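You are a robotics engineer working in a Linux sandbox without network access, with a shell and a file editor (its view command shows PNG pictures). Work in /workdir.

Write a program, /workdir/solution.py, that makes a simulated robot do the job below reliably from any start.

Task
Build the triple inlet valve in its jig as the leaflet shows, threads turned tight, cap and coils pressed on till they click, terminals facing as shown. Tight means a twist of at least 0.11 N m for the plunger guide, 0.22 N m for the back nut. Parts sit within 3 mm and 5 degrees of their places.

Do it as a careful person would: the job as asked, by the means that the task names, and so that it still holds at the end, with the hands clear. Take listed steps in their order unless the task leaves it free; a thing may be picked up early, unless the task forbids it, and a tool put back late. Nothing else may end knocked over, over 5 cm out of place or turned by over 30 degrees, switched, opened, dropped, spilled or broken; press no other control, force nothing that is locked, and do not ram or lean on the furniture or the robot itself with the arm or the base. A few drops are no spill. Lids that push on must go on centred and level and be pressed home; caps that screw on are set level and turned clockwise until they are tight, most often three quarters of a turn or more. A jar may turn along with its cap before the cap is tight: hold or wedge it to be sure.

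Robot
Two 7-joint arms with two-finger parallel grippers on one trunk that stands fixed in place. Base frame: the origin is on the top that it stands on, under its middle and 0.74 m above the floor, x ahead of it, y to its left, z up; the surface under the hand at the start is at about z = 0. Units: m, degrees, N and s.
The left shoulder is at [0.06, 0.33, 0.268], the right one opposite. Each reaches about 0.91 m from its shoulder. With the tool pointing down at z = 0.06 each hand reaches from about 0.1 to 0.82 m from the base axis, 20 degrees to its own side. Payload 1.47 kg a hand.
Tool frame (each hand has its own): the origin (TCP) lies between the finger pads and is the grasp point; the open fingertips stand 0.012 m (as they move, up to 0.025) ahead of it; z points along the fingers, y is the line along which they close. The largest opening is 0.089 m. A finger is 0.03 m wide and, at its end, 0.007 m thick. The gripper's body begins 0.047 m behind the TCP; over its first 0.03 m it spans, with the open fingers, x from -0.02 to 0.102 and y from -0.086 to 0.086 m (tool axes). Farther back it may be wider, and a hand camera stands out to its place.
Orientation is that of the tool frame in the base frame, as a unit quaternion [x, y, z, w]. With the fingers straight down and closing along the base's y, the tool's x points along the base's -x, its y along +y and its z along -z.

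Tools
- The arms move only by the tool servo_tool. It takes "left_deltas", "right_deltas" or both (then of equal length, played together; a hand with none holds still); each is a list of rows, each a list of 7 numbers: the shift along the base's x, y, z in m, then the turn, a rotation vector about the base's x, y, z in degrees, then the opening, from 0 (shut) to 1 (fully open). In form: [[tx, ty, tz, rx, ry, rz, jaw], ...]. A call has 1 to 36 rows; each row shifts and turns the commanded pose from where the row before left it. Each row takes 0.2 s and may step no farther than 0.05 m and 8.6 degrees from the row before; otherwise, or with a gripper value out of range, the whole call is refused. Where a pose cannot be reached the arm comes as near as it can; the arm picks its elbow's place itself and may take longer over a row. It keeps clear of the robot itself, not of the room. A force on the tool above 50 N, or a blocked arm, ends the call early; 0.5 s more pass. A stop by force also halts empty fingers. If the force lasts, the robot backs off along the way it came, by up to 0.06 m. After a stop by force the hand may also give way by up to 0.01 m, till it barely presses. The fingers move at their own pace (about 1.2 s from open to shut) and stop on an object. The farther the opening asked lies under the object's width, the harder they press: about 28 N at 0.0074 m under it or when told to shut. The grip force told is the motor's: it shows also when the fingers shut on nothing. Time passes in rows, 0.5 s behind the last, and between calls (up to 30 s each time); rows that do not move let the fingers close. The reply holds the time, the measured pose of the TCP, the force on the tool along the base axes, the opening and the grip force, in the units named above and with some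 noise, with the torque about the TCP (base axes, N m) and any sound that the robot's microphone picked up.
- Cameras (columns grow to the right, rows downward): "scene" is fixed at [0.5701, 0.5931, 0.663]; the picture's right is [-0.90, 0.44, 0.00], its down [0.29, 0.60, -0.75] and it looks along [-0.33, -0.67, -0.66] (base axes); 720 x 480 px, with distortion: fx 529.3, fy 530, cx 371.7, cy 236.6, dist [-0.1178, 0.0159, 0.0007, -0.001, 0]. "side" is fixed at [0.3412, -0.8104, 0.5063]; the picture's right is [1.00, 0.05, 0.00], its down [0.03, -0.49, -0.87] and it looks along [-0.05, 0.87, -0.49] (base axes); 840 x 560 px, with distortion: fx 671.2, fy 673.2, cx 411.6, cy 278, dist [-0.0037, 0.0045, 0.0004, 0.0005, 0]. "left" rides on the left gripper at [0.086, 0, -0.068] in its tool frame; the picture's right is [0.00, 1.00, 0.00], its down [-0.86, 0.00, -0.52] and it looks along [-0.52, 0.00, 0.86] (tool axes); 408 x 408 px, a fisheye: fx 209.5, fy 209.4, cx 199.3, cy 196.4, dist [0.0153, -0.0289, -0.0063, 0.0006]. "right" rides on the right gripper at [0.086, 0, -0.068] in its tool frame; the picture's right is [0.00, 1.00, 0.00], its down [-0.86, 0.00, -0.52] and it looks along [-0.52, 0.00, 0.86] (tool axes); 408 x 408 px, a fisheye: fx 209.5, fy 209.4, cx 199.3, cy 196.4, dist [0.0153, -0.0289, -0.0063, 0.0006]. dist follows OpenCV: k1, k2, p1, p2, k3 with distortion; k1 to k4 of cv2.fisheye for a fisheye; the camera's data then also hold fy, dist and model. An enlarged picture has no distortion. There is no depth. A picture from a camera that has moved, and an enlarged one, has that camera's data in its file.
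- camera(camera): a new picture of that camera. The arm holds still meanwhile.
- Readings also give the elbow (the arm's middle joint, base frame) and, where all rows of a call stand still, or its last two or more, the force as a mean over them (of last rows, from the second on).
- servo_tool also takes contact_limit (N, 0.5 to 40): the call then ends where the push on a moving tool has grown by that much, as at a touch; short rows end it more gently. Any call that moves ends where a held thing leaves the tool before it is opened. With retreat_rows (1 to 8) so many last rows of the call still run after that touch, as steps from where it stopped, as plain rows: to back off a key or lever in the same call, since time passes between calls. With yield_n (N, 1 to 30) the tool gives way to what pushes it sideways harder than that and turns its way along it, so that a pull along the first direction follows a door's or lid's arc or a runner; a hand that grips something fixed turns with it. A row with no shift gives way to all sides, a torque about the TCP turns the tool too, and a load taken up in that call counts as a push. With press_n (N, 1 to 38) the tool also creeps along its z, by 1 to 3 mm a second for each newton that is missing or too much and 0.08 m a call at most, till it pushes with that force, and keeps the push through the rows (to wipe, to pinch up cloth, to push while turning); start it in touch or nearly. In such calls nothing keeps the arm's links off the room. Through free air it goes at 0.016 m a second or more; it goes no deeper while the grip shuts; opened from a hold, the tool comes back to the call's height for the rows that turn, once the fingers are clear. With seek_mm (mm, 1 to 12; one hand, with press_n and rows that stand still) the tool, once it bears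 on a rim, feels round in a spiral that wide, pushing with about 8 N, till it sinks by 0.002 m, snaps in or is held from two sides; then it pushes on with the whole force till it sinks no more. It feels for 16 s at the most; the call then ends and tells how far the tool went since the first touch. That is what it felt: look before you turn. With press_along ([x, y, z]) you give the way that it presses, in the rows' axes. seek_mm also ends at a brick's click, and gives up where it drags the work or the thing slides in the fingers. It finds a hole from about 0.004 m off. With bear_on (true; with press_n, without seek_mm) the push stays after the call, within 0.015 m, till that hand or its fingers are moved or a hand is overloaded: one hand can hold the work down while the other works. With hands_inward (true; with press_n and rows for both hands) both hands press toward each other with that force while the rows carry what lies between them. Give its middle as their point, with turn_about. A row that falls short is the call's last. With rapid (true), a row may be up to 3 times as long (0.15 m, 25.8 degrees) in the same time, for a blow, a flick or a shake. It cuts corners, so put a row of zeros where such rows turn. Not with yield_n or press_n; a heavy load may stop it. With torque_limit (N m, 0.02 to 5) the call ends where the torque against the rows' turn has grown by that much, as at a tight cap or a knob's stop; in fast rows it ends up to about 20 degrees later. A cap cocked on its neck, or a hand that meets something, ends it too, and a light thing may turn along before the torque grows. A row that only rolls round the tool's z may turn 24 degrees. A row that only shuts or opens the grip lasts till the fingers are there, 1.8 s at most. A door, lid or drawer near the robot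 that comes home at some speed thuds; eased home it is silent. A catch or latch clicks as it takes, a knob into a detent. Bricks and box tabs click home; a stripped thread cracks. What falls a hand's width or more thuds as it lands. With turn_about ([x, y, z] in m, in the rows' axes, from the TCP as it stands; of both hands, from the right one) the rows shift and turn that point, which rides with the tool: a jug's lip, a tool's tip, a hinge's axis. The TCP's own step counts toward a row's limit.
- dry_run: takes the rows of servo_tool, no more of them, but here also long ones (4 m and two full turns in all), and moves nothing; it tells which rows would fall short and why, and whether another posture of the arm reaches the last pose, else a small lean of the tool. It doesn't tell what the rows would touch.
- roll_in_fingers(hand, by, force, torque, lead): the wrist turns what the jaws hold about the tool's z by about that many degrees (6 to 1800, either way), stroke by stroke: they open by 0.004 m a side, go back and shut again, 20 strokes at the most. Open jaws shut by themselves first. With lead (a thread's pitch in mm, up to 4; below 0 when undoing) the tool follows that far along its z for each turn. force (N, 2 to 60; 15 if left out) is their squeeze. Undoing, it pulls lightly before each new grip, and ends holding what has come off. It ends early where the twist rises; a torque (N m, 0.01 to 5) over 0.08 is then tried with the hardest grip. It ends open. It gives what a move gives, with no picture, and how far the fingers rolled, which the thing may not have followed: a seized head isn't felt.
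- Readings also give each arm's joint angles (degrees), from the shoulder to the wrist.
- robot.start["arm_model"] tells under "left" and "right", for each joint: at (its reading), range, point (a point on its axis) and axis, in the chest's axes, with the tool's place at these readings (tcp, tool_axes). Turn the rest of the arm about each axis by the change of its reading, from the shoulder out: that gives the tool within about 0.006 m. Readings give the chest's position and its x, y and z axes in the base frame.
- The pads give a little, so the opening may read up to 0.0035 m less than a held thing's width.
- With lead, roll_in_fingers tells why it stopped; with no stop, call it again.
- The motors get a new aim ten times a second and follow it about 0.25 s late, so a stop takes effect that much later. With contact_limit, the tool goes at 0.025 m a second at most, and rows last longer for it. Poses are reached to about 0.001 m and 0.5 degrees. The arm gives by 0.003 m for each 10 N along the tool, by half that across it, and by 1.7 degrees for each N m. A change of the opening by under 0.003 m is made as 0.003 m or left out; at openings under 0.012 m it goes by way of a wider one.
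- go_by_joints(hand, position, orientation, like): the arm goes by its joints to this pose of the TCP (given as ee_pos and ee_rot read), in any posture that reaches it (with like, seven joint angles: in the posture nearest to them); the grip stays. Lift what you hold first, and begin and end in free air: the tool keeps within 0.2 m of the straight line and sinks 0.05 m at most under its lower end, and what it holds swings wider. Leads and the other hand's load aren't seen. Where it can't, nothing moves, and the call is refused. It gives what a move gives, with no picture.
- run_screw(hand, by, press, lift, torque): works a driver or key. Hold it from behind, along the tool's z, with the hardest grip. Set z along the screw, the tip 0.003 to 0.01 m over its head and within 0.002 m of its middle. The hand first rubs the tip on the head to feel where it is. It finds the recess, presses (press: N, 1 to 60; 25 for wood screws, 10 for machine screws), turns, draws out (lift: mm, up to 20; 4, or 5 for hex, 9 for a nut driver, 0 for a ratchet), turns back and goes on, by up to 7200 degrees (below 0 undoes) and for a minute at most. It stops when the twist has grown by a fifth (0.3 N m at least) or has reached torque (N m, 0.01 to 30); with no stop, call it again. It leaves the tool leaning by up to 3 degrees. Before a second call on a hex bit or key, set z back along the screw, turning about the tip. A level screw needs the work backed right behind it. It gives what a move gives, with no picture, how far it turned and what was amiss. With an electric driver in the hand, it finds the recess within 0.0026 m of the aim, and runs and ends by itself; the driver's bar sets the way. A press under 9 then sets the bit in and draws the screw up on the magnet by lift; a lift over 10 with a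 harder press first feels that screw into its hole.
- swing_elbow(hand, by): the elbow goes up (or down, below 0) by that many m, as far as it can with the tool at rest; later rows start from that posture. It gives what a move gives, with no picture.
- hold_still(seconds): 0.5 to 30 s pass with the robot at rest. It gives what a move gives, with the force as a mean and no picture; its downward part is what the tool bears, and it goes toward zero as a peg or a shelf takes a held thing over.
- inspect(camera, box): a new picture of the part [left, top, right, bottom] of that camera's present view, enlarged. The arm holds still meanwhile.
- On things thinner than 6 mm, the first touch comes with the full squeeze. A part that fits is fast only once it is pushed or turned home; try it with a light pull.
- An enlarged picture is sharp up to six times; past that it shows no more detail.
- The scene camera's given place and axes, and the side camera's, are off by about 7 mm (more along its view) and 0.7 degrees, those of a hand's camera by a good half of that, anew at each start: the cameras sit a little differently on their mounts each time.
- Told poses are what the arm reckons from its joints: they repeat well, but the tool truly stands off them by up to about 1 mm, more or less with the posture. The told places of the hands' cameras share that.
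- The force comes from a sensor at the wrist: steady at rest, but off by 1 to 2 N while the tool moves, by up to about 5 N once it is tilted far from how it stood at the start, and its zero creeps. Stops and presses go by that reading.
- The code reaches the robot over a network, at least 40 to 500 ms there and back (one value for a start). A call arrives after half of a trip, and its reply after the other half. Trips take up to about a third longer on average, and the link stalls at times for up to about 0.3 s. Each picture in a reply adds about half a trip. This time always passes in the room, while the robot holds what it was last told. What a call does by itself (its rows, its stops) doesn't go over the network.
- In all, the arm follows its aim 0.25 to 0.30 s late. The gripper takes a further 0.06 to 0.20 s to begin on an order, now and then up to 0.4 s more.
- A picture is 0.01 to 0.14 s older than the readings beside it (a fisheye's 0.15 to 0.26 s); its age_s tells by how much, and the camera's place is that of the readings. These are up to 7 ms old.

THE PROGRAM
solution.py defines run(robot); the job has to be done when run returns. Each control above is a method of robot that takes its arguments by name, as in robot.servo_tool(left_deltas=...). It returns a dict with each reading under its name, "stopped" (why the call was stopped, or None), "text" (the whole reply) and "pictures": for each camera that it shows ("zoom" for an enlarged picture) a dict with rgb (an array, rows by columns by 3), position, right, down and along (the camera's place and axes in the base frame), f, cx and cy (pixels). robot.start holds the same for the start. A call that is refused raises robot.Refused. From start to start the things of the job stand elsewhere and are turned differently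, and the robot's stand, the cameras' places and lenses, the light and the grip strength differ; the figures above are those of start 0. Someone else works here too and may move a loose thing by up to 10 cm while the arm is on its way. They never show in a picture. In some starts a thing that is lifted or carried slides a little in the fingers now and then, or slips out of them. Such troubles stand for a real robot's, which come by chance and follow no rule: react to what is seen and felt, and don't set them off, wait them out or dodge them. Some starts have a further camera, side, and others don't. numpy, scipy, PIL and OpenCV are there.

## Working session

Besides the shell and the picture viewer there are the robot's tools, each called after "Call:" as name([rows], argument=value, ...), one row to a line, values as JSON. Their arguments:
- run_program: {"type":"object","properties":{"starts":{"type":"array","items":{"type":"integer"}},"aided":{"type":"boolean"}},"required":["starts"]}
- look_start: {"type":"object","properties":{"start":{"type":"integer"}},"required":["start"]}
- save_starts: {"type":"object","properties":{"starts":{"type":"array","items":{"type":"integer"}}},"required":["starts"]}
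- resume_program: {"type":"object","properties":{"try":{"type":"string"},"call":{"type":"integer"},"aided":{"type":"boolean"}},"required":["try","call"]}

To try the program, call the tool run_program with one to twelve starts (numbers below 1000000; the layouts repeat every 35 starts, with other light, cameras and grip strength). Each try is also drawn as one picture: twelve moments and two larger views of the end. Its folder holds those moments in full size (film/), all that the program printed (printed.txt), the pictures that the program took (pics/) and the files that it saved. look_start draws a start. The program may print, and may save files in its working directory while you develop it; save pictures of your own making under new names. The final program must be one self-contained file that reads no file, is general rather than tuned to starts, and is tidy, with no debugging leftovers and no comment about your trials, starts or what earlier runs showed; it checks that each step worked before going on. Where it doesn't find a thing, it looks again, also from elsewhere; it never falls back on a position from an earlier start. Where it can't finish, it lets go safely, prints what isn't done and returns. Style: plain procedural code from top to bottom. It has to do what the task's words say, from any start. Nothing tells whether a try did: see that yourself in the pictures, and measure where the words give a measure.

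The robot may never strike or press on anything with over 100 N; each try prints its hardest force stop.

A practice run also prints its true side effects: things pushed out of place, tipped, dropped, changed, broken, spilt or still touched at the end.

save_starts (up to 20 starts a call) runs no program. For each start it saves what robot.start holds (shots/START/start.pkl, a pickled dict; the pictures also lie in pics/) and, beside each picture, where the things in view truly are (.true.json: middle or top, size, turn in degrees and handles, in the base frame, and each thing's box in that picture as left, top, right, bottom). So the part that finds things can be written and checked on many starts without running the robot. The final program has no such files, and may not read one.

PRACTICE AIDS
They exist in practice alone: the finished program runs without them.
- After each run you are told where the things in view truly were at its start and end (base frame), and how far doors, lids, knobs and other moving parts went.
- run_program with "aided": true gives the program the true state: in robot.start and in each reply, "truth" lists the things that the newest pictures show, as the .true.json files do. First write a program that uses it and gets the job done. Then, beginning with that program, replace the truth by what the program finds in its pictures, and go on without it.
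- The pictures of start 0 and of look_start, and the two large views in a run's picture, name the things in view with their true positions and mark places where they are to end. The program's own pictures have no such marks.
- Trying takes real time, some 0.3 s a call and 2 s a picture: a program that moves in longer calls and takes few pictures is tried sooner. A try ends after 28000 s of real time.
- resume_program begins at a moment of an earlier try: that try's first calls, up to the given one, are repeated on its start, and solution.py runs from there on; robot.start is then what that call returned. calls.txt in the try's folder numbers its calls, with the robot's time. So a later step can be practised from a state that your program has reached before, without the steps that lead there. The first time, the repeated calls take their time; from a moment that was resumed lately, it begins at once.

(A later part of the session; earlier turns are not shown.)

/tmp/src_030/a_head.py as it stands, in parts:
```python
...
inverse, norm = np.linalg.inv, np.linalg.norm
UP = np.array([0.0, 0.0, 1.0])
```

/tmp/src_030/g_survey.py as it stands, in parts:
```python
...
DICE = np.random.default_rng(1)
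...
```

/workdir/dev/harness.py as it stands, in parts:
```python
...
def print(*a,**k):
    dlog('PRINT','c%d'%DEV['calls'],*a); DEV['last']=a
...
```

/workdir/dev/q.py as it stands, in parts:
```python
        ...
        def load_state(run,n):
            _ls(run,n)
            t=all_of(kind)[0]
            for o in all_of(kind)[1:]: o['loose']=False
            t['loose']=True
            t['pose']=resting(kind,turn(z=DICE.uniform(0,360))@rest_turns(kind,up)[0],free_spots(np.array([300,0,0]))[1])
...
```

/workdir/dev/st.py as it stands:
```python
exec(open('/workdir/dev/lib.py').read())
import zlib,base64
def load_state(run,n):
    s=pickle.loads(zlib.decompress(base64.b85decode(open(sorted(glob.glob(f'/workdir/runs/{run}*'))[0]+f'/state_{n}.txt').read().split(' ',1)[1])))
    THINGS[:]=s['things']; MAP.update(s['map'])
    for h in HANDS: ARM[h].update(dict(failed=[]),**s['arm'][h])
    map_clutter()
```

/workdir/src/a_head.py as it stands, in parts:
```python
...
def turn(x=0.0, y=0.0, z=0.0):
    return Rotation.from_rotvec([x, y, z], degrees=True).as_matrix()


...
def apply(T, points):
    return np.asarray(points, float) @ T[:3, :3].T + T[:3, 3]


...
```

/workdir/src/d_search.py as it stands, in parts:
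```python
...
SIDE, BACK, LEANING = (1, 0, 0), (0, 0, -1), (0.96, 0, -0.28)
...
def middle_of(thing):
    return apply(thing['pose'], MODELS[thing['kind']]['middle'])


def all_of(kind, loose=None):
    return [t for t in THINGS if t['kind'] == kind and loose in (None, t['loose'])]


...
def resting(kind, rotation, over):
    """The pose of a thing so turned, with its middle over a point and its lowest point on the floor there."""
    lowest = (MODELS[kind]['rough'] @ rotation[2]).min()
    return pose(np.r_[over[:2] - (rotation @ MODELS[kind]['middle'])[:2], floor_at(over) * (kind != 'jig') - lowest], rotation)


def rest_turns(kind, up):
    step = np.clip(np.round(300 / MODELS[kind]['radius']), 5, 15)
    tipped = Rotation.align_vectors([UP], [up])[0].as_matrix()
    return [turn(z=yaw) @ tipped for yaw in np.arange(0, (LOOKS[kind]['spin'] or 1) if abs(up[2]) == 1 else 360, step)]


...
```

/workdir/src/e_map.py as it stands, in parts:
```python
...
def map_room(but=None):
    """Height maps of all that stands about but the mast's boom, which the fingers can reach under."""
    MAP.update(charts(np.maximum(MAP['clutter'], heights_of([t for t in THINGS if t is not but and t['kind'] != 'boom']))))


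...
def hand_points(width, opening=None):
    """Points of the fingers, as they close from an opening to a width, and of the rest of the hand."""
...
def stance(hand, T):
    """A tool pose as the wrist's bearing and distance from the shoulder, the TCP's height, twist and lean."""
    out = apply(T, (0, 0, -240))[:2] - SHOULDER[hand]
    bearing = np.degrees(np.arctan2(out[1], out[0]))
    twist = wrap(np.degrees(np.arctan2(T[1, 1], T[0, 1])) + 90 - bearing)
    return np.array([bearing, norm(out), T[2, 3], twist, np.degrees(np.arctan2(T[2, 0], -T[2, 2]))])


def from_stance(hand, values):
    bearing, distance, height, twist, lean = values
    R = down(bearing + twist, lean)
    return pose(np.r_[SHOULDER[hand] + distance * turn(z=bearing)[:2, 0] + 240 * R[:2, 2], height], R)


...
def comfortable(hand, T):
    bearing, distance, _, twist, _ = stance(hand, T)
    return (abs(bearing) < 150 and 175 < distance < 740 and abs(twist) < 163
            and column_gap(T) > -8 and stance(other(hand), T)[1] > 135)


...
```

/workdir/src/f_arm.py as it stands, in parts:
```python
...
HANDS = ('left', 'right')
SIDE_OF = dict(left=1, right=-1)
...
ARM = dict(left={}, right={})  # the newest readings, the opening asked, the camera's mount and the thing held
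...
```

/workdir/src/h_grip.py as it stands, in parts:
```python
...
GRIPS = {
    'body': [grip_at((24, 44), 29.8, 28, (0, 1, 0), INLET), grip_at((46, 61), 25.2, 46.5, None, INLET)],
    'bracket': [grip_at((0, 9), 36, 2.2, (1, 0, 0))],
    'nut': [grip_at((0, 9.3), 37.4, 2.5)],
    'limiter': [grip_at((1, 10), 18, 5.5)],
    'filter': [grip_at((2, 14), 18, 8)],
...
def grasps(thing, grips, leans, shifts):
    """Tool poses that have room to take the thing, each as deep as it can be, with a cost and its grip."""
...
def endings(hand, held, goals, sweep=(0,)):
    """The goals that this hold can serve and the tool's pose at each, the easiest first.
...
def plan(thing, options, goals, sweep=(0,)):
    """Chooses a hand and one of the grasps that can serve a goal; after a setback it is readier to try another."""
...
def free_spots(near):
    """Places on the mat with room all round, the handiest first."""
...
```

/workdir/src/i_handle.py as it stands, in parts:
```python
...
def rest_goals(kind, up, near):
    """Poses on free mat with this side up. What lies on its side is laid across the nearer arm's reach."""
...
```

```bash
cd /workdir; cat src/b_shapes.py src/d_search.py
```

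```text
# ---------------------------------------------------------------- shapes of the things

AIR, DARK, GREY, LIGHT, RED, GREEN, BLUE, BRASS, METAL, PAPER = range(10)


def lathe(colour, outline, x=0.0, y=0.0):
    """A turned solid: its closed outline as (height, radius), running up the outside."""
    return dict(colour=colour, outline=np.array(outline, float), axis=np.array([x, y, 0.0]))


def rod(colour, z0, z1, r, x=0.0, y=0.0):
    return lathe(colour, [(z0, 0), (z0, r), (z1, r), (z1, 0)], x, y)


def block(colour, xs, ys, zs):
    return dict(colour=colour, low=np.array([xs[0], ys[0], zs[0]], float),
                high=np.array([xs[1], ys[1], zs[1]], float))


CUPS = (-50.0, 0.0, 50.0)
INLET = 55.0
CUP_OUTLINE = [(0, 0), (0, 5), (1, 6), (22, 6), (22, 14.2), (23, 15.1), (34, 15.1), (34, 11.6), (41.9, 11.5),
               (41.8, 9.5), (36.2, 9.5), (36.2, 0)]
NECK_OUTLINE = [(44, 9.4), (44, 12.8), (52.9, 12.5), (61.5, 12.6), (61.7, 9.45)]
SHAPES = {
    'jig': [block(GREY, (-39.7, 84.6), (-99.6, 99.6), (0, 5.7)), block(GREY, (-14.1, 14.1), (-68, 68), (6, 30)),
            rod(GREY, 6, 30, 12, INLET), rod(AIR, 6, 29.2, 4.4, INLET), rod(AIR, 29.2, 30, 5.2, INLET)]
           + [rod(AIR, 7, 30, 6.3, 0, y) for y in CUPS],
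    'stand': [block(DARK, (-18, 18), (-60, 60), (0, 12))] + [rod(AIR, 2, 12, 4.5, 0, y) for y in (-40, 0, 40)],
    'body': [lathe(LIGHT, CUP_OUTLINE, 0, y) for y in CUPS] + [rod(DARK, 35.7, 36.5, 2.85, 0, y) for y in CUPS]
            + [block(LIGHT, (-6.9, 6.9), (-50, 50), (23.3, 33)), block(LIGHT, (0, INLET), (-7.9, 7.9), (23.3, 33)),
               block(LIGHT, (INLET - 14.9, INLET + 14.9), (-14.9, 14.9), (22.5, 44)), rod(LIGHT, 0, 22.5, 4, INLET),
               lathe(LIGHT, NECK_OUTLINE, INLET)],
    'bracket': [block(BRASS, (-17.95, 17.95), (-39.95, 39.95), (7, 9)), block(BRASS, (-18, -16.1), (-40, 40), (0, 7)),
                block(BRASS, (16.1, 18), (-40, 40), (0, 7)), rod(AIR, 7, 9, 13.6),
                rod(AIR, 7, 9, 2.5, 0, -31), rod(AIR, 7, 9, 2.5, 0, 31)],
    'nut': [lathe(DARK, [(0, 14.7), (0, 18.7), (9.3, 18.7), (9.3, 13.5), (1.2, 13.5)])],
    'limiter': [lathe(GREEN, [(0, 0), (0, 8), (1.2, 9.1), (10, 9.1), (11, 8), (11, 0)]),
                rod(DARK, 10.5, 11.1, 4.5), rod(DARK, 0, 0.5, 4.5)],
    'filter': [lathe(LIGHT, [(0, 0), (0, 7.4), (2, 9), (14, 9), (14, 0)]),
               block(LIGHT, (-6.4, 6.4), (-1.5, 1.5), (14, 23))],
    'cap': [lathe(RED, [(0, 13), (0, 15.5), (17, 15.5), (18, 14.6), (18, 0), (16, 0), (16, 13)])],
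    'diaphragm': [lathe(DARK, [(0, 0), (0, 8.2), (1.2, 9.05), (4.3, 9.05), (5.2, 8), (5.2, 0)]),
                  lathe(LIGHT, [(5.2, 0), (5.2, 6.5), (13, 6.5), (12.8, 4.3), (6.8, 4.3), (6.8, 0)])],
    'plunger': [lathe(METAL, [(0, 0), (0, 3), (1, 4), (21, 4), (21, 0)]), rod(DARK, 1, 3.1, 4),
                lathe(GREY, [(21, 0), (21, 4), (22, 2.9), (22, 2.5), (29.6, 2.5), (29.6, 0)])],
    'guide': [lathe(GREY, [(0, 13.1), (0, 15.3), (16.3, 15.4), (18, 14.5), (18, 6.45), (45.8, 6.5), (47, 5.2),
                           (47, 0), (44, 0), (44, 4.5), (16, 4.5), (16, 6.8), (9, 6.8), (9, 12.5), (0.8, 12.4)])],
    'coil': [block(BLUE, (-14.9, 14.8), (-14, 14), (2, 24.8)), block(METAL, (-12, 12), (-15.5, 15.5), (0, 26.5)),
             block(BLUE, (-19.9, -14.9), (-8.8, 8.8), (10.3, 23.4)), rod(AIR, 0, 26.5, 7.1)]
            + [block(BRASS, (-28, -19.9), (y - 0.4, y + 0.4), (13.4, 19.8)) for y in (-4, 4)],
    'column': [rod(LIGHT, 0, 11, 64), rod(LIGHT, 0, 320, 48), block(LIGHT, (-110, 0), (-16, 16), (0, 70))],
    'mast': [rod(GREY, 0, 48, 51), block(DARK, (-35, 35), (-36, 36), (0, 88))],
    'boom': [block(DARK, (-90, 73), (-28, 28), (88, 107)), rod(DARK, 88, 118, 31, -90)]
            + [block(DARK, (-45 - 20 * k, 15 - 20 * k), (-19, 19), (107 + 77 * k, 184 + 77 * k)) for k in range(5)],
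    'finger': [block(DARK, (-15.5, 15.5), (0.4, 7), (-41, 0)), block(DARK, (-9, 9), (7, 13.5), (-55, -8)),
               block(DARK, (-15.5, 15.5), (3, 24), (-60, -38)), block(DARK, (-14, 14), (12, 50), (-80, -52))],
}


def edges_of_lathe(solid, step):
    """Rows of (point, normal of one face, normal of the other, is it a crease)."""
    outline, rows = solid['outline'], []
    sides = np.roll(outline, -1, 0) - outline
    faces = unit(np.c_[-sides[:, 1], sides[:, 0] * (-1 if solid['colour'] == AIR else 1)])

    def swept(zr, angles):
        return np.c_[zr[1] * np.cos(angles), zr[1] * np.sin(angles), np.full(len(angles), zr[0])]

    for k, corner in enumerate(outline):
        if corner[1] > 0:
            a = np.linspace(0, 2 * np.pi, max(20, int(6.3 * corner[1] / step)), endpoint=False)
            rows.append(np.c_[swept(corner, a) + solid['axis'], swept(faces[k - 1], a), swept(faces[k], a),
                              np.ones(len(a))])
        if corner[1] > 0 and faces[k, 1] > 0.9 and sides[k, 0] > 1.5:
            a, count = np.radians(np.arange(0, 360, 6.0)), int(sides[k, 0] / step) + 1
            for t in (np.arange(count) + 0.5) / count:
                rows.append(np.c_[swept(corner + t * sides[k], a) + solid['axis'], swept(faces[k], a - np.pi / 60),
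                                  swept(faces[k], a + np.pi / 60), np.zeros(len(a))])
    return np.vstack(rows)


def edges_of_block(solid, step):
    ends, rows = (solid['low'], solid['high']), []
    for along, b, c in ((0, 1, 2), (1, 2, 0), (2, 0, 1)):
        count = int((ends[1][along] - ends[0][along]) / step) + 1
        for i, j in ((0, 0), (0, 1), (1, 0), (1, 1)):
            row = np.zeros((count, 10))
            row[:, along] = np.interp(np.arange(count) + 0.5, [0, count], [ends[0][along], ends[1][along]])
            row[:, b], row[:, c], row[:, 3 + b], row[:, 6 + c], row[:, 9] = ends[i][b], ends[j][c], 2 * i - 1, 2 * j - 1, 1
            rows.append(row)
    return np.vstack(rows)


def make_model(solids):
    """Edge points for fitting, a voxel grid of colours for casting rays, and surface points for clearances."""
    def edges(step):
        return np.vstack([(edges_of_lathe if 'outline' in s else edges_of_block)(s, step) for s in solids])

    rough = edges(3.0)[:, :3]
    low, high = rough.min(0), rough.max(0)
    cell = max(0.3, norm(high - low) / 250)
    rows = edges(max(0.8, norm(high - low) / 80))
    x, y, z = np.ix_(*[np.arange(a - 1.5 * cell, b + 2 * cell, cell) for a, b in zip(low, high)])
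    grid = np.zeros((x.size, y.size, z.size), np.uint8)
    for s in solids:
        if 'outline' in s:
            section, zoom = np.zeros((800, 800), bool), 790 / s['outline'].max()
            cv2.fillPoly(section.view(np.uint8), [np.int32(s['outline'][:, ::-1] * zoom)], 1)
            r = np.hypot(x - s['axis'][0], y - s['axis'][1])
            inside = (z >= 0) & section[np.int32(np.clip(z * zoom, 0, 799)), np.int32(np.minimum(r * zoom, 799))]
        else:
            inside = ((x >= s['low'][0]) & (x <= s['high'][0]) & (y >= s['low'][1]) & (y <= s['high'][1])
                      & (z >= s['low'][2]) & (z <= s['high'][2]))
        grid[inside] = s['colour']
    middle, stride = (low + high) / 2, max(1, int(0.9 / cell))
    filled = grid[::stride, ::stride, ::stride] > 0
    skin = np.argwhere(filled & ~ndimage.binary_erosion(filled)) * stride * cell + low - 1.5 * cell
    return dict(points=rows[:, :3], n1=rows[:, 3:6], n2=rows[:, 6:9], crease=rows[:, 9] > 0, grid=grid, cell=cell,
                corner=low - 2 * cell, middle=middle, radius=norm(rows[:, :3] - middle, axis=1).max(),
                rough=rough[::max(1, len(rough) // 600)], skin=skin)


MODELS = {kind: make_model(solids) for kind, solids in SHAPES.items()}


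def colour_at(model, points):
    index = np.clip((points - model['corner']) / model['cell'], 0, np.array(model['grid'].shape) - 1).astype(int)
    return model['grid'][index[..., 0], index[..., 1], index[..., 2]]


def cast(model, starts, directions):
    """The colour that each ray meets first; all in the model's own frame."""
    middle = ((model['middle'] - starts) * directions).sum(-1)
    t = np.maximum(middle - model['radius'], 0)[:, None] + np.arange(0, 2 * model['radius'], 2.5 * model['cell'])
    met = colour_at(model, starts[..., None, :] + t[..., None] * directions[:, None])
    return met[np.arange(len(met)), (met > 0).argmax(1)]



# ---------------------------------------------------------------- searching the bench

MAP_CORNER, MAP_SIZE, CELL = np.array([-300.0, -900.0]), (1200, 1800), 2
GROUND = np.stack(np.meshgrid(*[a + np.arange(0, n, CELL) for a, n in zip(MAP_CORNER, MAP_SIZE)], [0], indexing='ij'), -1)[:, :, 0]
SIDE, BACK, LEANING = (1, 0, 0), (0, 0, -1), (0.96, 0, -0.28)
# count: how many the job has; patches: what gives it away, each a radius and the colours at some heights; spin: the yaw
# after which it looks the same (0 if round); rests and odd: its own directions that point up as it lies, or after a fall,
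# each a turn of the hand away from one listed before it.
LOOKS = {
    'jig': dict(count=1, patches=[(60, {6: GREY})], spin=360, rests=[UP], odd=[]),
    'body': dict(count=1, patches=[(40, {33: LIGHT})], spin=360, rests=[UP], odd=[(0.925, 0, 0.38), SIDE, (-1, 0, 0), (0.345, 0, -0.939)]),
    'stand': dict(count=1, patches=[(30, {12: DARK})], spin=180, rests=[UP], odd=[]),
    'bracket': dict(count=1, patches=[(28, {9: BRASS})], spin=180, rests=[UP], odd=[(0, 0.94, 0.34), (0, -0.94, 0.34), BACK]),
    'coil': dict(count=3, patches=[(16, {16: BLUE})], spin=360, rests=[UP], odd=[(-1, 0, 0), BACK, (0, 1, 0), (0, -1, 0)]),
    'cap': dict(count=1, patches=[(15, {15: RED})], spin=0, rests=[UP], odd=[SIDE, BACK]),
    'limiter': dict(count=1, patches=[(9, {10: GREEN})], spin=0, rests=[UP], odd=[SIDE]),
    'nut': dict(count=1, patches=[(20, {7: DARK})], spin=0, rests=[UP], odd=[SIDE]),
    'guide': dict(count=3, patches=[(15, {15: GREY})], spin=0, rests=[UP, SIDE, LEANING], odd=[]),
    'filter': dict(count=1, patches=[(9, {12: LIGHT})], spin=180, rests=[UP], odd=[SIDE, (0, 1, 0), (0.7, 0.7, 0), (0.7, -0.7, 0)]),
    'diaphragm': dict(count=3, patches=[(10, {6: METAL})], spin=0, rests=[UP], odd=[SIDE, LEANING, BACK]),
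    'plunger': dict(count=3, spin=0, rests=[UP, SIDE], odd=[],
                    patches=[(3, {8: METAL, 24: GREY}), (5, {5: GREY}), (3, {8: METAL, 24: METAL}), (5, {9: METAL})]),
}
LIKELY, SURE = 0.56, 0.66
THINGS = []  # all that is known to be on the bench: kind, pose, score and whether it is loose


def middle_of(thing):
    return apply(thing['pose'], MODELS[thing['kind']]['middle'])


def all_of(kind, loose=None):
    return [t for t in THINGS if t['kind'] == kind and loose in (None, t['loose'])]


def forget(thing):
    THINGS[:] = [t for t in THINGS if t is not thing]


def map_cells(points):
    cells = np.clip(points[..., :2] - MAP_CORNER, 0, np.array(MAP_SIZE) - 1).astype(int)
    return cells[..., 0], cells[..., 1]


def heights_of(things):
    heights = np.zeros(MAP_SIZE, np.float32)
    for thing in things:
        skin = apply(thing['pose'], MODELS[thing['kind']]['skin'])
        np.maximum.at(heights, map_cells(skin), np.float32(skin[:, 2]))
    return heights


def disc(radius):
    return cv2.getStructuringElement(cv2.MORPH_ELLIPSE, (2 * radius + 1, 2 * radius + 1))


def floor_at(point):
    """The height of what a loose thing stands on there: the mat or the jig's plate."""
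    for jig in all_of('jig'):
        plate, local = SHAPES['jig'][0], apply(inverse(jig['pose']), point)
        if (local[:2] > plate['low'][:2]).all() and (local[:2] < plate['high'][:2]).all():
            return plate['high'][2]
    return 0.0


def resting(kind, rotation, over):
    """The pose of a thing so turned, with its middle over a point and its lowest point on the floor there."""
    lowest = (MODELS[kind]['rough'] @ rotation[2]).min()
    return pose(np.r_[over[:2] - (rotation @ MODELS[kind]['middle'])[:2], floor_at(over) * (kind != 'jig') - lowest], rotation)


def rest_turns(kind, up):
    step = np.clip(np.round(300 / MODELS[kind]['radius']), 5, 15)
    tipped = Rotation.align_vectors([UP], [up])[0].as_matrix()
    return [turn(z=yaw) @ tipped for yaw in np.arange(0, (LOOKS[kind]['spin'] or 1) if abs(up[2]) == 1 else 360, step)]


def small_for(kind, pic, point):
    """The picture at the scale that suits a search for this kind of thing."""
    level = round(2 * np.log2(min(1.0, mm_per_pixel(pic, point) * 26 / MODELS[kind]['radius'])))
    if pic.get('level') != level:
        pic.update(level=level, small=reduced(pic, 2 ** (level / 2)))
    return dict(pic['small'], eye=pic['eye'])


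def finger_blockers(pic):
    return [(MODELS['finger'], pic['tool'] @ pose((0, side * pic['width'] / 2, tip_ahead(pic['width'])), turn(z=90 - 90 * side)))
            for side in (1, -1)]


def blockers_in(pic, but=None):
    """What may hide a thing in this picture: the hand's own fingers and the other things."""
    return finger_blockers(pic) + [(MODELS[t['kind']], t['pose']) for t in THINGS if t['score'] > LIKELY + 0.04 and t is not but]


def locate(kind, pic, guess, reach, but=None, slack=(3, 3, 0, 0, 0, 8)):
    """Looks for a thing within reach of a guessed pose; gives a score from 0 to 1 and its pose."""
    model, hidden = MODELS[kind], [blockers_in(pic, but)]
    small = [small_for(kind, pic, apply(guess, model['middle']))]
    if not LOOKS[kind]['spin'] and abs(guess[2, 2]) > 0.9:
        slack = (*slack[:5], 0)
    if reach:
        guess = slide(model, guess, small, reach, hidden)[1]
    T, share, _ = fit(model, guess, [pic], slack, hidden, start=max(1.0, model['radius'] / 15))
    return 0.75 * slide(model, T, small, 0, hidden)[0] + 0.25 * share, T


def search(kind, pics, near, reach, odd=False, but=None):
    """The best of all the ways in which a thing of this kind may lie near a point, in one and the same place
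    in all the pictures. A mostly hidden finding counts for less."""
    model, found, play = MODELS[kind], [(0.0, pose(near))], max(1.0, MODELS[kind]['radius'] / 20)
    smalls, hidden = [small_for(kind, pic, near) for pic in pics], [blockers_in(pic, but) for pic in pics]
    for ups, doubt in ((LOOKS[kind]['rests'], 0.0), (LOOKS[kind]['odd'] if odd else [], 0.02)):
        for up in ups:
            guesses, within = [resting(kind, R, near) for R in rest_turns(kind, up)], reach
            if len(guesses) > 1:
                tries = sorted((slide(model, T, smalls[:1], reach, [()]) for T in guesses), key=lambda s: -s[0])
                guesses, within = [T for _, T in tries[:3]], 4 * play
            tries = sorted((slide(model, T, smalls, within, hidden) for T in guesses), key=lambda s: -s[0])
            for T in [T for rough, T in tries[:2] if rough > max(0.3, tries[0][0] - 0.04)]:
                finds = [locate(kind, pic, T, play, but, (play, play, 0, 0, 0, 8)) for pic in pics]
                T = pose(np.mean([T[:3, 3] for _, T in finds], 0), max(finds, key=lambda s: s[0])[1][:3, :3])
                seen = np.mean([unblocked(apply(T, model['rough'][::8]), pic['eye'][:3, 3], h).mean() for pic, h in zip(pics, hidden)])
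                found.append((np.mean([score for score, _ in finds]) * min(1, 0.55 + 0.75 * seen) - doubt, T))
    return max(found, key=lambda s: s[0])


def from_above(pic, colour, level, explained=np.zeros((0, 3))):
    """A picture's map of one colour laid onto the ground's grid as if it lay at this level, and what it covers."""
    if 'colours' not in pic:
        pic['colours'] = np.uint8(255 * colour_maps(pic['rgb'])[:, ::2, ::2])
    pixels, covers = project(pic, explained), np.full_like(pic['colours'][colour], 255)
    covers[tuple(np.round(pixels[in_frame(pic, pixels)] / 2).astype(int).T[::-1])] = 0
    covers = cv2.erode(covers, disc(2))
    lens = np.array([[pic['f'], 0, pic['centre'][0]], [0, pic['f'], pic['centre'][1]], [0, 0, 2]])
    grid = np.array([[0, CELL, MAP_CORNER[0]], [CELL, 0, MAP_CORNER[1]], [0, 0, level], [0, 0, 1]])
    laid = cv2.warpPerspective(np.dstack([pic['colours'][colour] & covers, covers]), lens @ inverse(pic['eye'])[:3] @ grid,
                               GROUND.shape[1::-1], flags=cv2.INTER_LINEAR | cv2.WARP_INVERSE_MAP)
    return np.moveaxis(laid, -1, 0) / np.float32(255)


def leads(kind, pics):
    """Unexplained places where the pictures agree on a patch of this kind's colour and size, the likeliest first."""
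    explained = np.vstack([apply(t['pose'], MODELS['jig']['points'] if (kind, t['kind']) == ('plunger', 'jig')
                                 else MODELS[t['kind']]['skin'][::3]) for t in THINGS if t['score'] > LIKELY + 0.04])
    found = []
    for radius, colours in LOOKS[kind]['patches']:
        contrast = np.float32(MAP['bench'])
        for level, colour in colours.items():
            total, views = sum(from_above(pic, colour, level, explained) for pic in pics)
            near, wide = [cv2.GaussianBlur(total, (0, 0), spread / CELL) / (cv2.GaussianBlur(views, (0, 0), spread / CELL) + 0.5)
                          for spread in (0.6 * radius, 2 * radius + 8)]
            contrast = np.minimum(contrast, near - wide)
        peaks = (contrast == ndimage.maximum_filter(contrast, radius + 6)) & (contrast > 0.02)
        found += enumerate(GROUND[peaks][np.argsort(-contrast[peaks])] + min(colours) * UP)
    places = np.array([at for _, at in sorted(found, key=lambda f: f[0])][:100])
    return [at for k, at in enumerate(places) if (norm((places[:k] - at)[:, :2], axis=1) > 5).all()]


def views_of(kind, at, pics):
    """The pictures that show a place best: whole, unhidden and from some 25 degrees off the vertical."""
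    ring = at + MODELS[kind]['radius'] * 0.7 * np.array([(0, 0, 0), (1, 0, 0), (-1, 0, 0), (0, 1, 0), (0, -1, 0)])
    rated = [(in_frame(pic, project(pic, 1.7 * ring - 0.7 * at)).mean() + unblocked(ring + 3 * UP, pic['eye'][:3, 3], blockers_in(pic)).mean()
              - abs(unit(pic['eye'][:3, 3] - at)[2] - 0.9), pic) for pic in pics if in_frame(pic, project(pic, at), 8)]
    rated.sort(key=lambda r: -r[0])
    return [pic for rating, pic in rated[:5 if kind == 'plunger' else 3] if rating > max(1.3, rated[0][0] - 0.3)]


def add_finding(kind, score, T, fallen):
    """Keeps the better one where two findings claim the same place."""
    new = dict(kind=kind, score=score, pose=T, loose=kind not in ('jig', 'stand'), fallen=fallen)
    rivals = [t for t in THINGS if (t['loose'] and new['loose'] or t['kind'] == kind)
              and norm((middle_of(t) - middle_of(new))[:2]) < 0.8 * min(MODELS[k]['radius'] for k in (kind, t['kind']))]
    refuted = any(k == kind and norm(at - middle_of(new)) < 12 for k, at in MAP['empty'])
    if score > (SURE if refuted else LIKELY) and all(t['score'] < min(score, SURE + 0.04) and t['loose'] == new['loose'] for t in rivals):
        for rival in rivals:
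            forget(rival)
        THINGS.append(new)


def find_things(pics, kinds, odd=False):
    """Adds what the pictures show of these kinds, up to the number that the job has."""
    for kind in kinds:
        count, radius = LOOKS[kind]['count'], MODELS[kind]['radius']
        usable = [pic for pic in pics if ('large' if radius > 50 else 'small') in pic['suits']]
        for at in leads(kind, usable)[:(7 + 7 * count) * (1 + odd)]:
            if sum(t['score'] > SURE for t in all_of(kind)) >= count:
                break
            views = views_of(kind, at, usable)
            if views and all(norm((middle_of(t) - at)[:2]) > 0.8 * radius for t in all_of(kind)):
                score, T = search(kind, views, at, min(0.8 * radius, 30), odd)
                middle = apply(T, MODELS[kind]['middle'])
                if 0.48 < score < SURE:
                    views = sorted(views_of(kind, middle, usable) or views, key=lambda pic, first=views[0]: pic is first)
                    score, T = max((score, T), search(kind, views, middle, 0.4 * radius, odd), key=lambda s: s[0])
                add_finding(kind, score, T, odd)
        for extra in sorted(all_of(kind), key=lambda t: -t['score'])[count:]:
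            forget(extra)
```

```bash
cd /workdir; cat src/j_mount.py src/g_survey.py
```

```text
# ---------------------------------------------------------------- mounting

ANY_YAW = range(0, 360, 15)
# Heights of a part's foot in the body's frame (the body's own in the jig's). seat: when home; entry: where it first
# meets the valve; engaged: under which it has found its way in; lowest: how far the fingers take it.
# twist: what it is tightened to, in N m; soft: it bears only a light push.
PLACES = {
    'body': dict(seat=8, entry=30, engaged=10, lowest=6, yaws=[0]),
    'bracket': dict(seat=37.1, entry=54.7, engaged=39, lowest=35, yaws=[0, 180]),
    'nut': dict(seat=46.2, entry=61.7, engaged=55, lowest=48, yaws=ANY_YAW, twist=0.3),
    'limiter': dict(seat=36.2, entry=61.7, engaged=59.5, lowest=57.8, yaws=ANY_YAW),
    'filter': dict(seat=47.2, entry=61.7, engaged=58, lowest=55.3, yaws=ANY_YAW),
    'cap': dict(seat=56.8, entry=61.7, engaged=58, lowest=54, yaws=ANY_YAW, clicks=True),
    'diaphragm': dict(seat=36.2, entry=41.8, engaged=38.5, lowest=35.8, yaws=ANY_YAW, soft=True),
    'plunger': dict(seat=42.7, entry=49.2, engaged=45.5, lowest=42, yaws=ANY_YAW, soft=True),
    'guide': dict(seat=34, entry=72.6, engaged=41, lowest=34, yaws=ANY_YAW, twist=0.16),
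    'coil': dict(seat=52, entry=81, engaged=60, lowest=50, yaws=[0], clicks=True),
}
STROKE, PITCH = 120, 2.0
STEPS = [('body', (0, 0))] + [(kind, (INLET, 0)) for kind in ('bracket', 'nut', 'limiter', 'filter', 'cap')] + [
    (kind, (0, y)) for kind in ('diaphragm', 'plunger', 'guide', 'coil') for y in CUPS]


def base_of(kind):
    return all_of('jig' if kind == 'body' else 'body', loose=False)[0]


def sight_base(hand, base, spot):
    """Fits the jig or the body afresh, as this hand sees it now."""
    pic, held = close_up(hand, apply(base['pose'], (*spot, 36)), 95 if base['kind'] == 'jig' else 55), ARM[hand]['held']
    hidden = blockers_in(pic, base) + ([(MODELS[held['kind']], pic['tool'] @ held['in_hand'])] if held else [])
    T, share, _ = fit(MODELS[base['kind']], base['pose'], [pic], (1.5, 1.5, 0, 0, 0, 0.3), [hidden], start=1.0)
    if share < 0.25:
        raise Setback('the %s cannot be made out' % base['kind'])
    for thing in THINGS:
        if thing is not base and thing['kind'] in PLACES and not thing['loose']:
            thing['pose'] = T @ inverse(base['pose']) @ thing['pose']
    base['pose'] = T


def tips_at(seat, height, width, rotation):
    """The tool pose that has its fingertips this high over a seat."""
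    return pose(seat[:3, 3] + UP * (height + tip_ahead(width)), rotation)


def lower_onto(hand, base, spot, facing):
    """Carries the held part over its place and lowers it till it is engaged."""
    arm, held = ARM[hand], ARM[hand]['held']
    place = PLACES[held['kind']]

    def tool_at(height):
        return base['pose'] @ pose((*spot, height), facing) @ inverse(held['in_hand'])

    def foot():
        return (inverse(base['pose']) @ arm['pose'] @ held['in_hand'])[2, 3]

    travel(hand, tool_at(place['entry'] + 35))
    if has_slid(hand):
        if tool_at(0)[2, 2] > -0.97:
            raise Setback('the %s has turned in the fingers' % held['kind'])
        move(hand, [tool_at(place['entry'] + 35)], rest=3)
    sight_base(hand, base, spot)
    LINK['clicked'] = False
    for height, step in ((place['entry'] + 12, 15), (place['entry'] + 3, 5)):
        if move(hand, [tool_at(height)], step=step)['stopped'] or not grips_it(hand):
            raise Setback('the %s did not get down to its place' % held['kind'])
    move(hand, [tool_at(place['lowest'])], step=3, contact_limit=3 if 'soft' in place else 4)
    if foot() > place['engaged'] and grips_it(hand):
        play(hand, still(hand, 3), press_n=4 if 'soft' in place else 9, seek_mm=3, press_along=[0, 0, -1])
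    if foot() > place['engaged'] + 3 * ('clicks' in place) or not grips_it(hand):
        raise Setback('the %s did not go into its place' % held['kind'])


def press_till_click(hand):
    for force in (14, 24, 31, 37):
        if not LINK['clicked']:
            play(hand, still(hand, 8), press_n=force, press_along=[0, 0, -1])
    return LINK['clicked']


def insert(thing, spot):
    """Puts a loose part into its place and lets go; one that slips out right over its place may have got there too."""
    kind = thing['kind']
    place, base = PLACES[kind], base_of(kind)
    goals = [base['pose'] @ pose((*spot, max(place['seat'], place['lowest'])), turn(z=yaw)) for yaw in place['yaws']]
    hand, goal = fetch(thing, goals, range(-STROKE // 2, STROKE // 2 + 1, 30) if 'twist' in place else (0,))
    arm, facing = ARM[hand], (inverse(base['pose']) @ goal)[:3, :3]
    try:
        lower_onto(hand, base, spot, facing)
    except Setback:
        if grips_it(hand) or norm((arm['pose'] @ arm['held']['in_hand'] - goal)[:2, 3]) > 10:
            raise
    guided = grips_it(hand)
    fast = guided and press_till_click(hand) if 'clicks' in place else 'twist' not in place and kind != 'diaphragm'
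    thing = let_go(hand, base['pose'] @ pose((*spot, place['seat']), facing))
    thing.update(loose=False, hand=hand, rotation=down(yaw_of(arm['pose'])), guided=guided, fast=fast, done=False)
    return thing


def sight_seat(thing, base, spot):
    """Where a part really stands in its place; if it is not to be seen there from three sides, it counts as lost."""
    kind, hand, place, grip = thing['kind'], thing['hand'], PLACES[thing['kind']], GRIPS[thing['kind']][0]
    gripped = thing['pose'] @ pose((grip['line'][0, 0], 0, max(place['lowest'] - place['seat'], 0)))
    for twist in (0, 60, -60):
        way = way_to(hand, raised(hand, tips_at(gripped, grip['tip'] + HOVER, 0, turn(z=twist) @ thing['rotation'])))
        if way:
            follow(hand, way, 0)
            set_opening(hand, 70)
            sight_base(hand, base, spot)
            pic = close_up(hand, middle_of(thing), MODELS[kind]['radius'] + 15)
            score, T = max((locate(kind, pic, above(thing['pose'], rise), 0, thing, (0.4, 0.4, 3, 0, 0, 4))
                            for rise in (0, 3, 6, 10)), key=lambda s: s[0])
            if score > (0.42 if thing['guided'] else 0.63 if kind == 'guide' else 0.52):
                return T
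    forget(thing)
    MAP['lost'].append(middle_of(thing))
    raise Setback('the %s is not in its place' % kind)


def screw_down(thing, rise):
    """Turns a part clockwise in short strokes, until it takes the twist that it is to have."""
    hand, grip = thing['hand'], GRIPS[thing['kind']][0]
    wound_back = turn(z=STROKE / 2) @ thing['rotation']
    set_opening(hand, grip['width'] + 10)
    move(hand, [tips_at(thing['pose'], rise + grip['tip'] + 35, grip['width'], wound_back)], rest=0)
    for stroke in range(20):
        height = max(rise - stroke * PITCH * STROKE / 360, 0) + grip['tip']
        if move(hand, [tips_at(thing['pose'], height, grip['width'], wound_back)], step=7, rest=0)['stopped']:
            raise Setback('the fingers cannot get round the %s' % thing['kind'])
        reply = LINK['robot'].roll_in_fingers(hand=hand, by=STROKE, force=25, torque=PLACES[thing['kind']]['twist'], lead=PITCH)
        if 'torque asked' in note(reply)['text']:
            return True
    return False


def press_on_top(thing, rise):
    """Pushes a part down with the fingertips; on a coil they stand astride the guide."""
    kind, hand = thing['kind'], thing['hand']
    top, width = rise + MODELS[kind]['rough'][:, 2].max(), 17 if kind == 'coil' else 0
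    set_opening(hand, width)
    move(hand, [tips_at(thing['pose'], top + 20, width, thing['rotation'])])
    move(hand, [tips_at(thing['pose'], top + 7, width, thing['rotation'])], step=7)
    move(hand, [tips_at(thing['pose'], top - 4, width, thing['rotation'])], step=2, contact_limit=3)
    if 'clicks' in PLACES[kind]:
        press_till_click(hand)
    return True


def make_fast(thing, spot):
    """Screws or presses a part that stands in its place, as it needs, until a look shows it home."""
    kind, hand = thing['kind'], thing['hand']
    place, base = PLACES[kind], base_of(kind)
    park(other(hand))
    for _ in range(4):
        seen = sight_seat(thing, base, spot)
        rise = seen[2, 3] - thing['pose'][2, 3]
        if rise < (4.5 if kind == 'plunger' else 2.2) and thing['fast']:
            thing['done'] = True
            return
        if 'twist' not in place and 'clicks' not in place and kind != 'diaphragm':
            break
        thing['fast'] = (screw_down if 'twist' in place else press_on_top)(thing, max(rise, 0))
        draw_up(hand)
    if 'twist' not in place and 'clicks' not in place:
        thing.update(pose=seen, loose=True)
    raise Setback('the %s does not go home' % kind)

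# ---------------------------------------------------------------- the first look round

DICE = np.random.default_rng(1)


def covered(hand, T, cells):
    """Which of these points of the ground the tiles show from a tool pose."""
    eye = T @ ARM[hand]['mount']
    q, sight = apply(inverse(eye), cells), eye[:2, 3] - cells[:, :2]
    seen = (abs(q[:, 0]) < 0.5 * q[:, 2]) & (q[:, 1] > -0.72 * q[:, 2]) & (q[:, 1] < 0.24 * q[:, 2])
    for post in POSTS:
        along = np.clip(((post - cells[:, :2]) * sight).sum(1) / (sight * sight).sum(1), 0, 1)
        seen &= norm(cells[:, :2] + along[:, None] * sight - post, axis=1) > 55
    return seen


def survey(around, reach):
    """Pictures the mat within reach of a point from above, each place twice, from stations drawn afresh."""
    pics, cells = [], GROUND[::12, ::12].reshape(-1, 3)
    cells = cells[norm((cells - around)[:, :2], axis=1) < reach]
    wanted, hands = np.ones(len(cells)), HANDS if around[1] >= 0 else HANDS[::-1]
    for hand in hands:
        park(other(hand))
        set_opening(hand, FULL_OPENING)
        spots = [from_stance(hand, v) for v in DICE.uniform((-145, 200, TRAVEL_HEIGHT, -130, 0), (145, 680, TRAVEL_HEIGHT, 130, 0), (700, 5))]
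        sights = np.array([covered(hand, T, cells) for T in spots], float)
        mine = (cells[:, 1] * SIDE_OF[hand] > -60) | (hand == hands[-1] or reach < 300)
        for _ in range(40):
            on_mat = ndimage.maximum_filter(MAP['bare'], 15) & MAP['bench']
            worth = sights @ (wanted * mine * on_mat[tuple(np.array(map_cells(cells)) // CELL)])
            effort = [norm((stance(hand, T) - stance(hand, ARM[hand]['pose'])) * (1, 0.2, 0, 0.5, 0)) for T in spots]
            order = np.argsort(-worth / (np.array(effort) + 150))
            k = next((k for k in order[:150] if worth[k] > min(12, 0.1 * len(cells)) and way_round(hand, [spots[k]])), None)
            if k is None:
                break
            way = way_to(hand, spots[k])
            if way:
                follow(hand, way, 2)
                pics += tiles(hand)
                wanted = np.where(sights[k] > 0, np.where(wanted == 1, 0.3, 0), wanted)
                note_ground(pics[-5:])
                map_clutter()
            sights[k] = 0
    return pics


def calibrate(hand):
    """Finds how the camera really sits on the hand, from views of the jig from several sides."""
    jig, arm, model = all_of('jig')[0], ARM[hand], MODELS['jig']
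    aim = apply(jig['pose'], (15, 0, 20))
    park(other(hand))
    set_opening(hand, FULL_OPENING)
    pics = []
    for twist, lean, distance in ((135, 0, 215), (90, 25, 230), (45, 0, 200), (0, -12, 215), (0, 25, 200),
                                  (-45, 0, 240), (-90, 25, 200), (-90, 0, 215), (-135, 0, 215)):
        spot = raised(hand, viewpoint(hand, aim, bearing_of(hand, aim) + twist * SIDE_OF[hand], lean, distance))
        way = comfortable(hand, spot) and way_to(hand, spot)
        if way:
            follow(hand, way, 3)
            pics.append(close_up(hand, aim, 95, suits=('large', 'small')))
    if len(pics) < 4:
        raise Setback('the %s hand cannot look at the jig' % hand)
    T, told = jig['pose'], arm['mount']
    for first in (True, False, False):
        views = []
        for pic in pics:
            pic['eye'], hidden = pic['tool'] @ arm['mount'], finger_blockers(pic)
            own = locate('jig', pic, T, 20, jig, (8, 8, 8, 0.5, 0.5, 2))[1] if first else T
            views += [(pic, *m) for m in fit(model, own, [pic], (2, 2, 2, 0.5, 0.5, 0.5), [hidden])[2]]

        def misses(x):
            mount, place = arm['mount'] @ pose(x[:3], turn(*x[3:6])), T @ pose(x[6:9], turn(z=x[9]))
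            return np.concatenate([((project(dict(pic, eye=pic['tool'] @ mount), apply(place, points)) - pixels)
                                    * normals).sum(1) * weights for pic, points, pixels, normals, weights in views])

        x = least_squares(misses, np.zeros(10), loss='soft_l1', f_scale=0.5).x
        arm['mount'], T = arm['mount'] @ pose(x[:3], turn(*x[3:6])), T @ pose(x[6:9], turn(z=x[9]))
    if np.median(abs(misses(np.zeros(10)))) > 0.5:
        arm['mount'] = told
        forget(jig)
        raise Setback('the %s camera does not make out the jig' % hand)
    jig['pose'], arm['calibrated'] = T, True
    MAP['pictures'] += pics
```

```bash
cd /workdir; cat > dev/q2.py <<'E'
__name__='x'
exec(open('/workdir/dev/tp.py').read())
load_state('030_start11',1)
for h in HANDS:
    ARM[h]['pose']=from_stance(h,(SIDE_OF[h]*45,280,330,-SIDE_OF[h]*45,0)); ARM[h]['joints']=[0]*7; ARM[h]['held']=None
kind='plunger'
t=all_of(kind)[0]; t['loose']=True
for k in range(6):
    t['pose']=resting(kind,turn(z=DICE.uniform(0,360))@rest_turns(kind,SIDE)[0],free_spots(np.array([300,0,0]))[1])
    map_room(but=t)
    options=grasps(t,GRIPS[kind],SHIFT_LEANS,SHIFT_SHIFTS)
    goals=rest_goals(kind,UP,middle_of(t))
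    n=0
    for c,T,g in options:
        for hand in HANDS:
            if comfortable(hand,T):
                held=dict(kind=kind,in_hand=inverse(T)@t['pose'],grip=g)
                e=endings(hand,held,goals)
                n+=bool(e)
    print(middle_of(t).round(),len(options),len(goals),n, sorted(set(round(stance('left',T)[4]) for c,T,g in options)), plan(t,options,goals)[0])
E
python3 dev/q2.py; cat dev/lib.py | head -30
```

```text
[332. 204.   4.] 83 108 0 [-37, -30, -15, 0, 15, 30, 38, 45, 52] None
[332. 204.   4.] 91 108 2 [-37, -30, -15, 0, 15, 30, 38, 45, 52, 60] left
[332. 204.   4.] 81 108 0 [-37, -30, -15, 0, 15, 30, 38, 45, 52] None
[332. 204.   4.] 74 108 0 [-37, -30, -15, 0, 15, 30, 38, 45] None
[332. 204.   4.] 97 108 2 [-37, -30, -15, 0, 15, 30, 38, 45, 52, 60] left
[332. 204.   4.] 85 108 2 [-37, -30, -15, 0, 15, 30, 38, 45, 52, 60] left
import sys,glob,pickle,time; sys.path.insert(0,'/workdir/dev')
from util import tile,load
for _f in sorted(glob.glob('/workdir/src/[a-z]_*.py')): exec(compile(open(_f).read(),_f,'exec'))
def topic(z,c=None):
    A=np.column_stack([z['right'],z['down'],z['along']]).astype(float); u,_,vt=np.linalg.svd(A); E=pose(np.array(z['position'])*1000,u@vt)
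    if c is not None: E=E@pose(c[:3]*1000,turn(*np.degrees(c[3:])))
    return dict(rgb=z['rgb'],eye=E,f=z['f'],centre=np.array([z['cx'],z['cy']]))
def overlay(pic,items,s=2,gamma=0.7,crop=None):
    im=cv2.resize((255*(pic['rgb']/255.)**gamma).astype(np.uint8),None,fx=s,fy=s,interpolation=cv2.INTER_CUBIC); allp=[]
    for it in items:
        model,T=it[:2]; model=MODELS[model] if isinstance(model,str) else model
        _,px,_=seen_edges(model,T,pic,it[2] if len(it)>2 else ()); allp.append(px)
        for p in px:
            if abs(p).max()<5000: cv2.circle(im,tuple(np.int32(np.round(((p+.5)*s-.5)*8))),6,(255,0,255),-1,cv2.LINE_AA,3)
    if crop and allp:
        p=np.vstack(allp)*s; c=(p.min(0)+p.max(0))/2; h=int((p.max(0)-p.min(0)).max()/2*crop)+4
        im=cv2.getRectSubPix(im,(2*h,2*h),tuple(map(float,c)))
    return im
```

```bash
cd /workdir; cat > dev/q2.py <<'E'
__name__='x'
exec(open('/workdir/dev/tp.py').read())
load_state('030_start11',1)
for h in HANDS:
    ARM[h]['pose']=from_stance(h,(SIDE_OF[h]*45,280,330,-SIDE_OF[h]*45,0)); ARM[h]['joints']=[0]*7; ARM[h]['held']=None
kind='plunger'
t=all_of(kind)[0]; t['loose']=True
for k in range(3):
    t['pose']=resting(kind,turn(z=DICE.uniform(0,360))@rest_turns(kind,SIDE)[0],free_spots(np.array([300,0,0]))[1])
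    map_room(but=t)
    options=grasps(t,GRIPS[kind],SHIFT_LEANS,SHIFT_SHIFTS)
    goals=rest_goals(kind,UP,middle_of(t))
    print('yaw',np.degrees(np.arctan2(t['pose'][1,2],t['pose'][0,2])).round())
    for c,T,g in options:
        E=goals[0]@inverse(inverse(T)@t['pose'])
        low=apply(E,hand_points(12,12)[0])[:,2].min(); low2=apply(E,hand_points(12,12)[1])[:,2].min()
        if E[2,2]<-0.22 and low>-2: print(round(c,1),stance('left',T).round(),comfortable('left',T),comfortable('right',T),'end lean',stance('left',E)[4].round(),low.round(1),low2.round(1))
E
python3 dev/q2.py; grep -n "def endings" -A14 /tmp/src_030/h_grip.py; grep -n "def grasps" -A24 /tmp/src_030/h_grip.py; grep -n "grasps(thing, GRIPS" /tmp/src_030/i_handle.py
```

```text
yaw 4.0
3.8 [-20. 361.  29.  24. -15.] True True end lean 75.0 0.4 -14.1
3.8 [ -20.  361.   29. -156.   15.] True True end lean -75.0 0.4 -66.8
yaw -33.0
3.8 [-26. 368.  29.  -6. -15.] True True end lean 75.0 0.4 -14.1
3.8 [-26. 368.  29. 174.  15.] False True end lean -75.0 0.4 -66.8
yaw -71.0
3.8 [-33. 351.  29. -38. -15.] True True end lean 75.0 0.4 -14.1
3.8 [-33. 351.  29. 142.  15.] True True end lean -75.0 0.4 -66.8
4.6 [-43. 466.  27. 152.  52.] True True end lean -38.0 2.3 13.6
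4.8 [-43. 462.  27. 152.  52.] True True end lean -38.0 -1.7 9.6
58:def endings(hand, held, goals, sweep=(0,)):
59-    """The goals that this hold can serve and the tool's pose at each, the easiest first.
60-    The hand must have room there when it is turned by each angle of sweep, and a little to spare while it is empty."""
61-    width, spare, found = held['grip']['width'] + 2, 2 * (held is not ARM[hand]['held']), []
62-    shape = hand_points(width + spare, width + spare + 14 * (len(sweep) > 1))
63-    for k, goal in enumerate(goals):
64-        end = goal @ inverse(held['in_hand'])
65-        turned = [above(end, 2 - spare) @ pose((0, 0, 0), turn(z=angle)) for angle in sweep]
66-        if abs(end[2, 1]) < 0.1 and end[2, 2] < -0.22 and all(comfortable(hand, E) and has_room(E, shape) for E in turned):
67-            found.append((strain(hand, end) + 2 * k / len(goals) * (norm((goals[0] - goals[-1])[:, 3]) > 10), goal, end))
68-    return [(goal, end) for _, goal, end in sorted(found, key=lambda e: e[0])]
69-
70-
71-def can_reach(hand, T, width, refused):
72-    """Asks whether the arm can come down to a tool pose with this opening, unless it has refused one much like it."""
26:def grasps(thing, grips, leans, shifts):
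27-    """Tool poses that have room to take the thing, each as deep as it can be, with a cost and its grip."""
28-    P, model, found = thing['pose'], MODELS[thing['kind']], []
29-    for order, grip in enumerate(grips):
30-        line, tip, shape = apply(P, grip['line']), tip_ahead(grip['width']), hand_points(grip['width'], grip['width'] + 8)
31-        pads, wide = hand_points(grip['width'] + 3)[0], hand_points(grip['width'], grip['width'] + 16)
32-        across = P[:3, :3] @ grip['across'] if grip['across'] else np.cross(P[:3, 2], UP)
33-        headings = np.degrees(np.arctan2(across[1], across[0])) + np.array([90, 270] if abs(across[2]) < 0.3 else [])
34-        if abs(P[2, 2]) > 0.9 and not grip['across']:
35-            headings = np.arange(0, 360, 10) + DICE.uniform(0, 10)
36-        deepest = line.mean(0) - UP * (grip['line'][:, 2].mean() - grip['tip'] if P[2, 2] > 0.9 else 10)
37-        for heading, lean, shift in itertools.product(headings, leans, shifts):
38-            R = down(heading, lean)
39-            lowest = pose(deepest + shift * turn(z=heading)[:, 0] - tip * R[:, 2], R)
40-            for rise in np.arange(max(0.0, 0.01 - spare_room(lowest, shape)), 22, 1.0):
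41-                T = above(lowest, rise)
42-                q = apply(inverse(T), line)
43-                touch = 0.5 * ((abs(q[:, 0]) < 13.5) & (q[:, 2] < tip)).sum()
44-                if touch > 3.4 and not colour_at(model, apply(inverse(P) @ T, pads)).any() and has_room(T, shape):
45-                    found.append((order + (not has_room(T, wide)) + abs(lean) / 40 + abs(shift) / 6 + 6 / touch + rise / 10, T, grip))
46-                    break
47-    return found
48-
49-
50-def strain(hand, T):
144:    options = grasps(thing, GRIPS[kind], (0, 15, -15, 30, -30, -37, 45, 52, 60), (0, 4, -4, 8, -8, 12, -12, 16, -16))
170:        options = grasps(thing, GRIPS[thing['kind']][:1], [0], [0, 5, -5]) if thing['pose'][2, 2] > 0.98 else []
```

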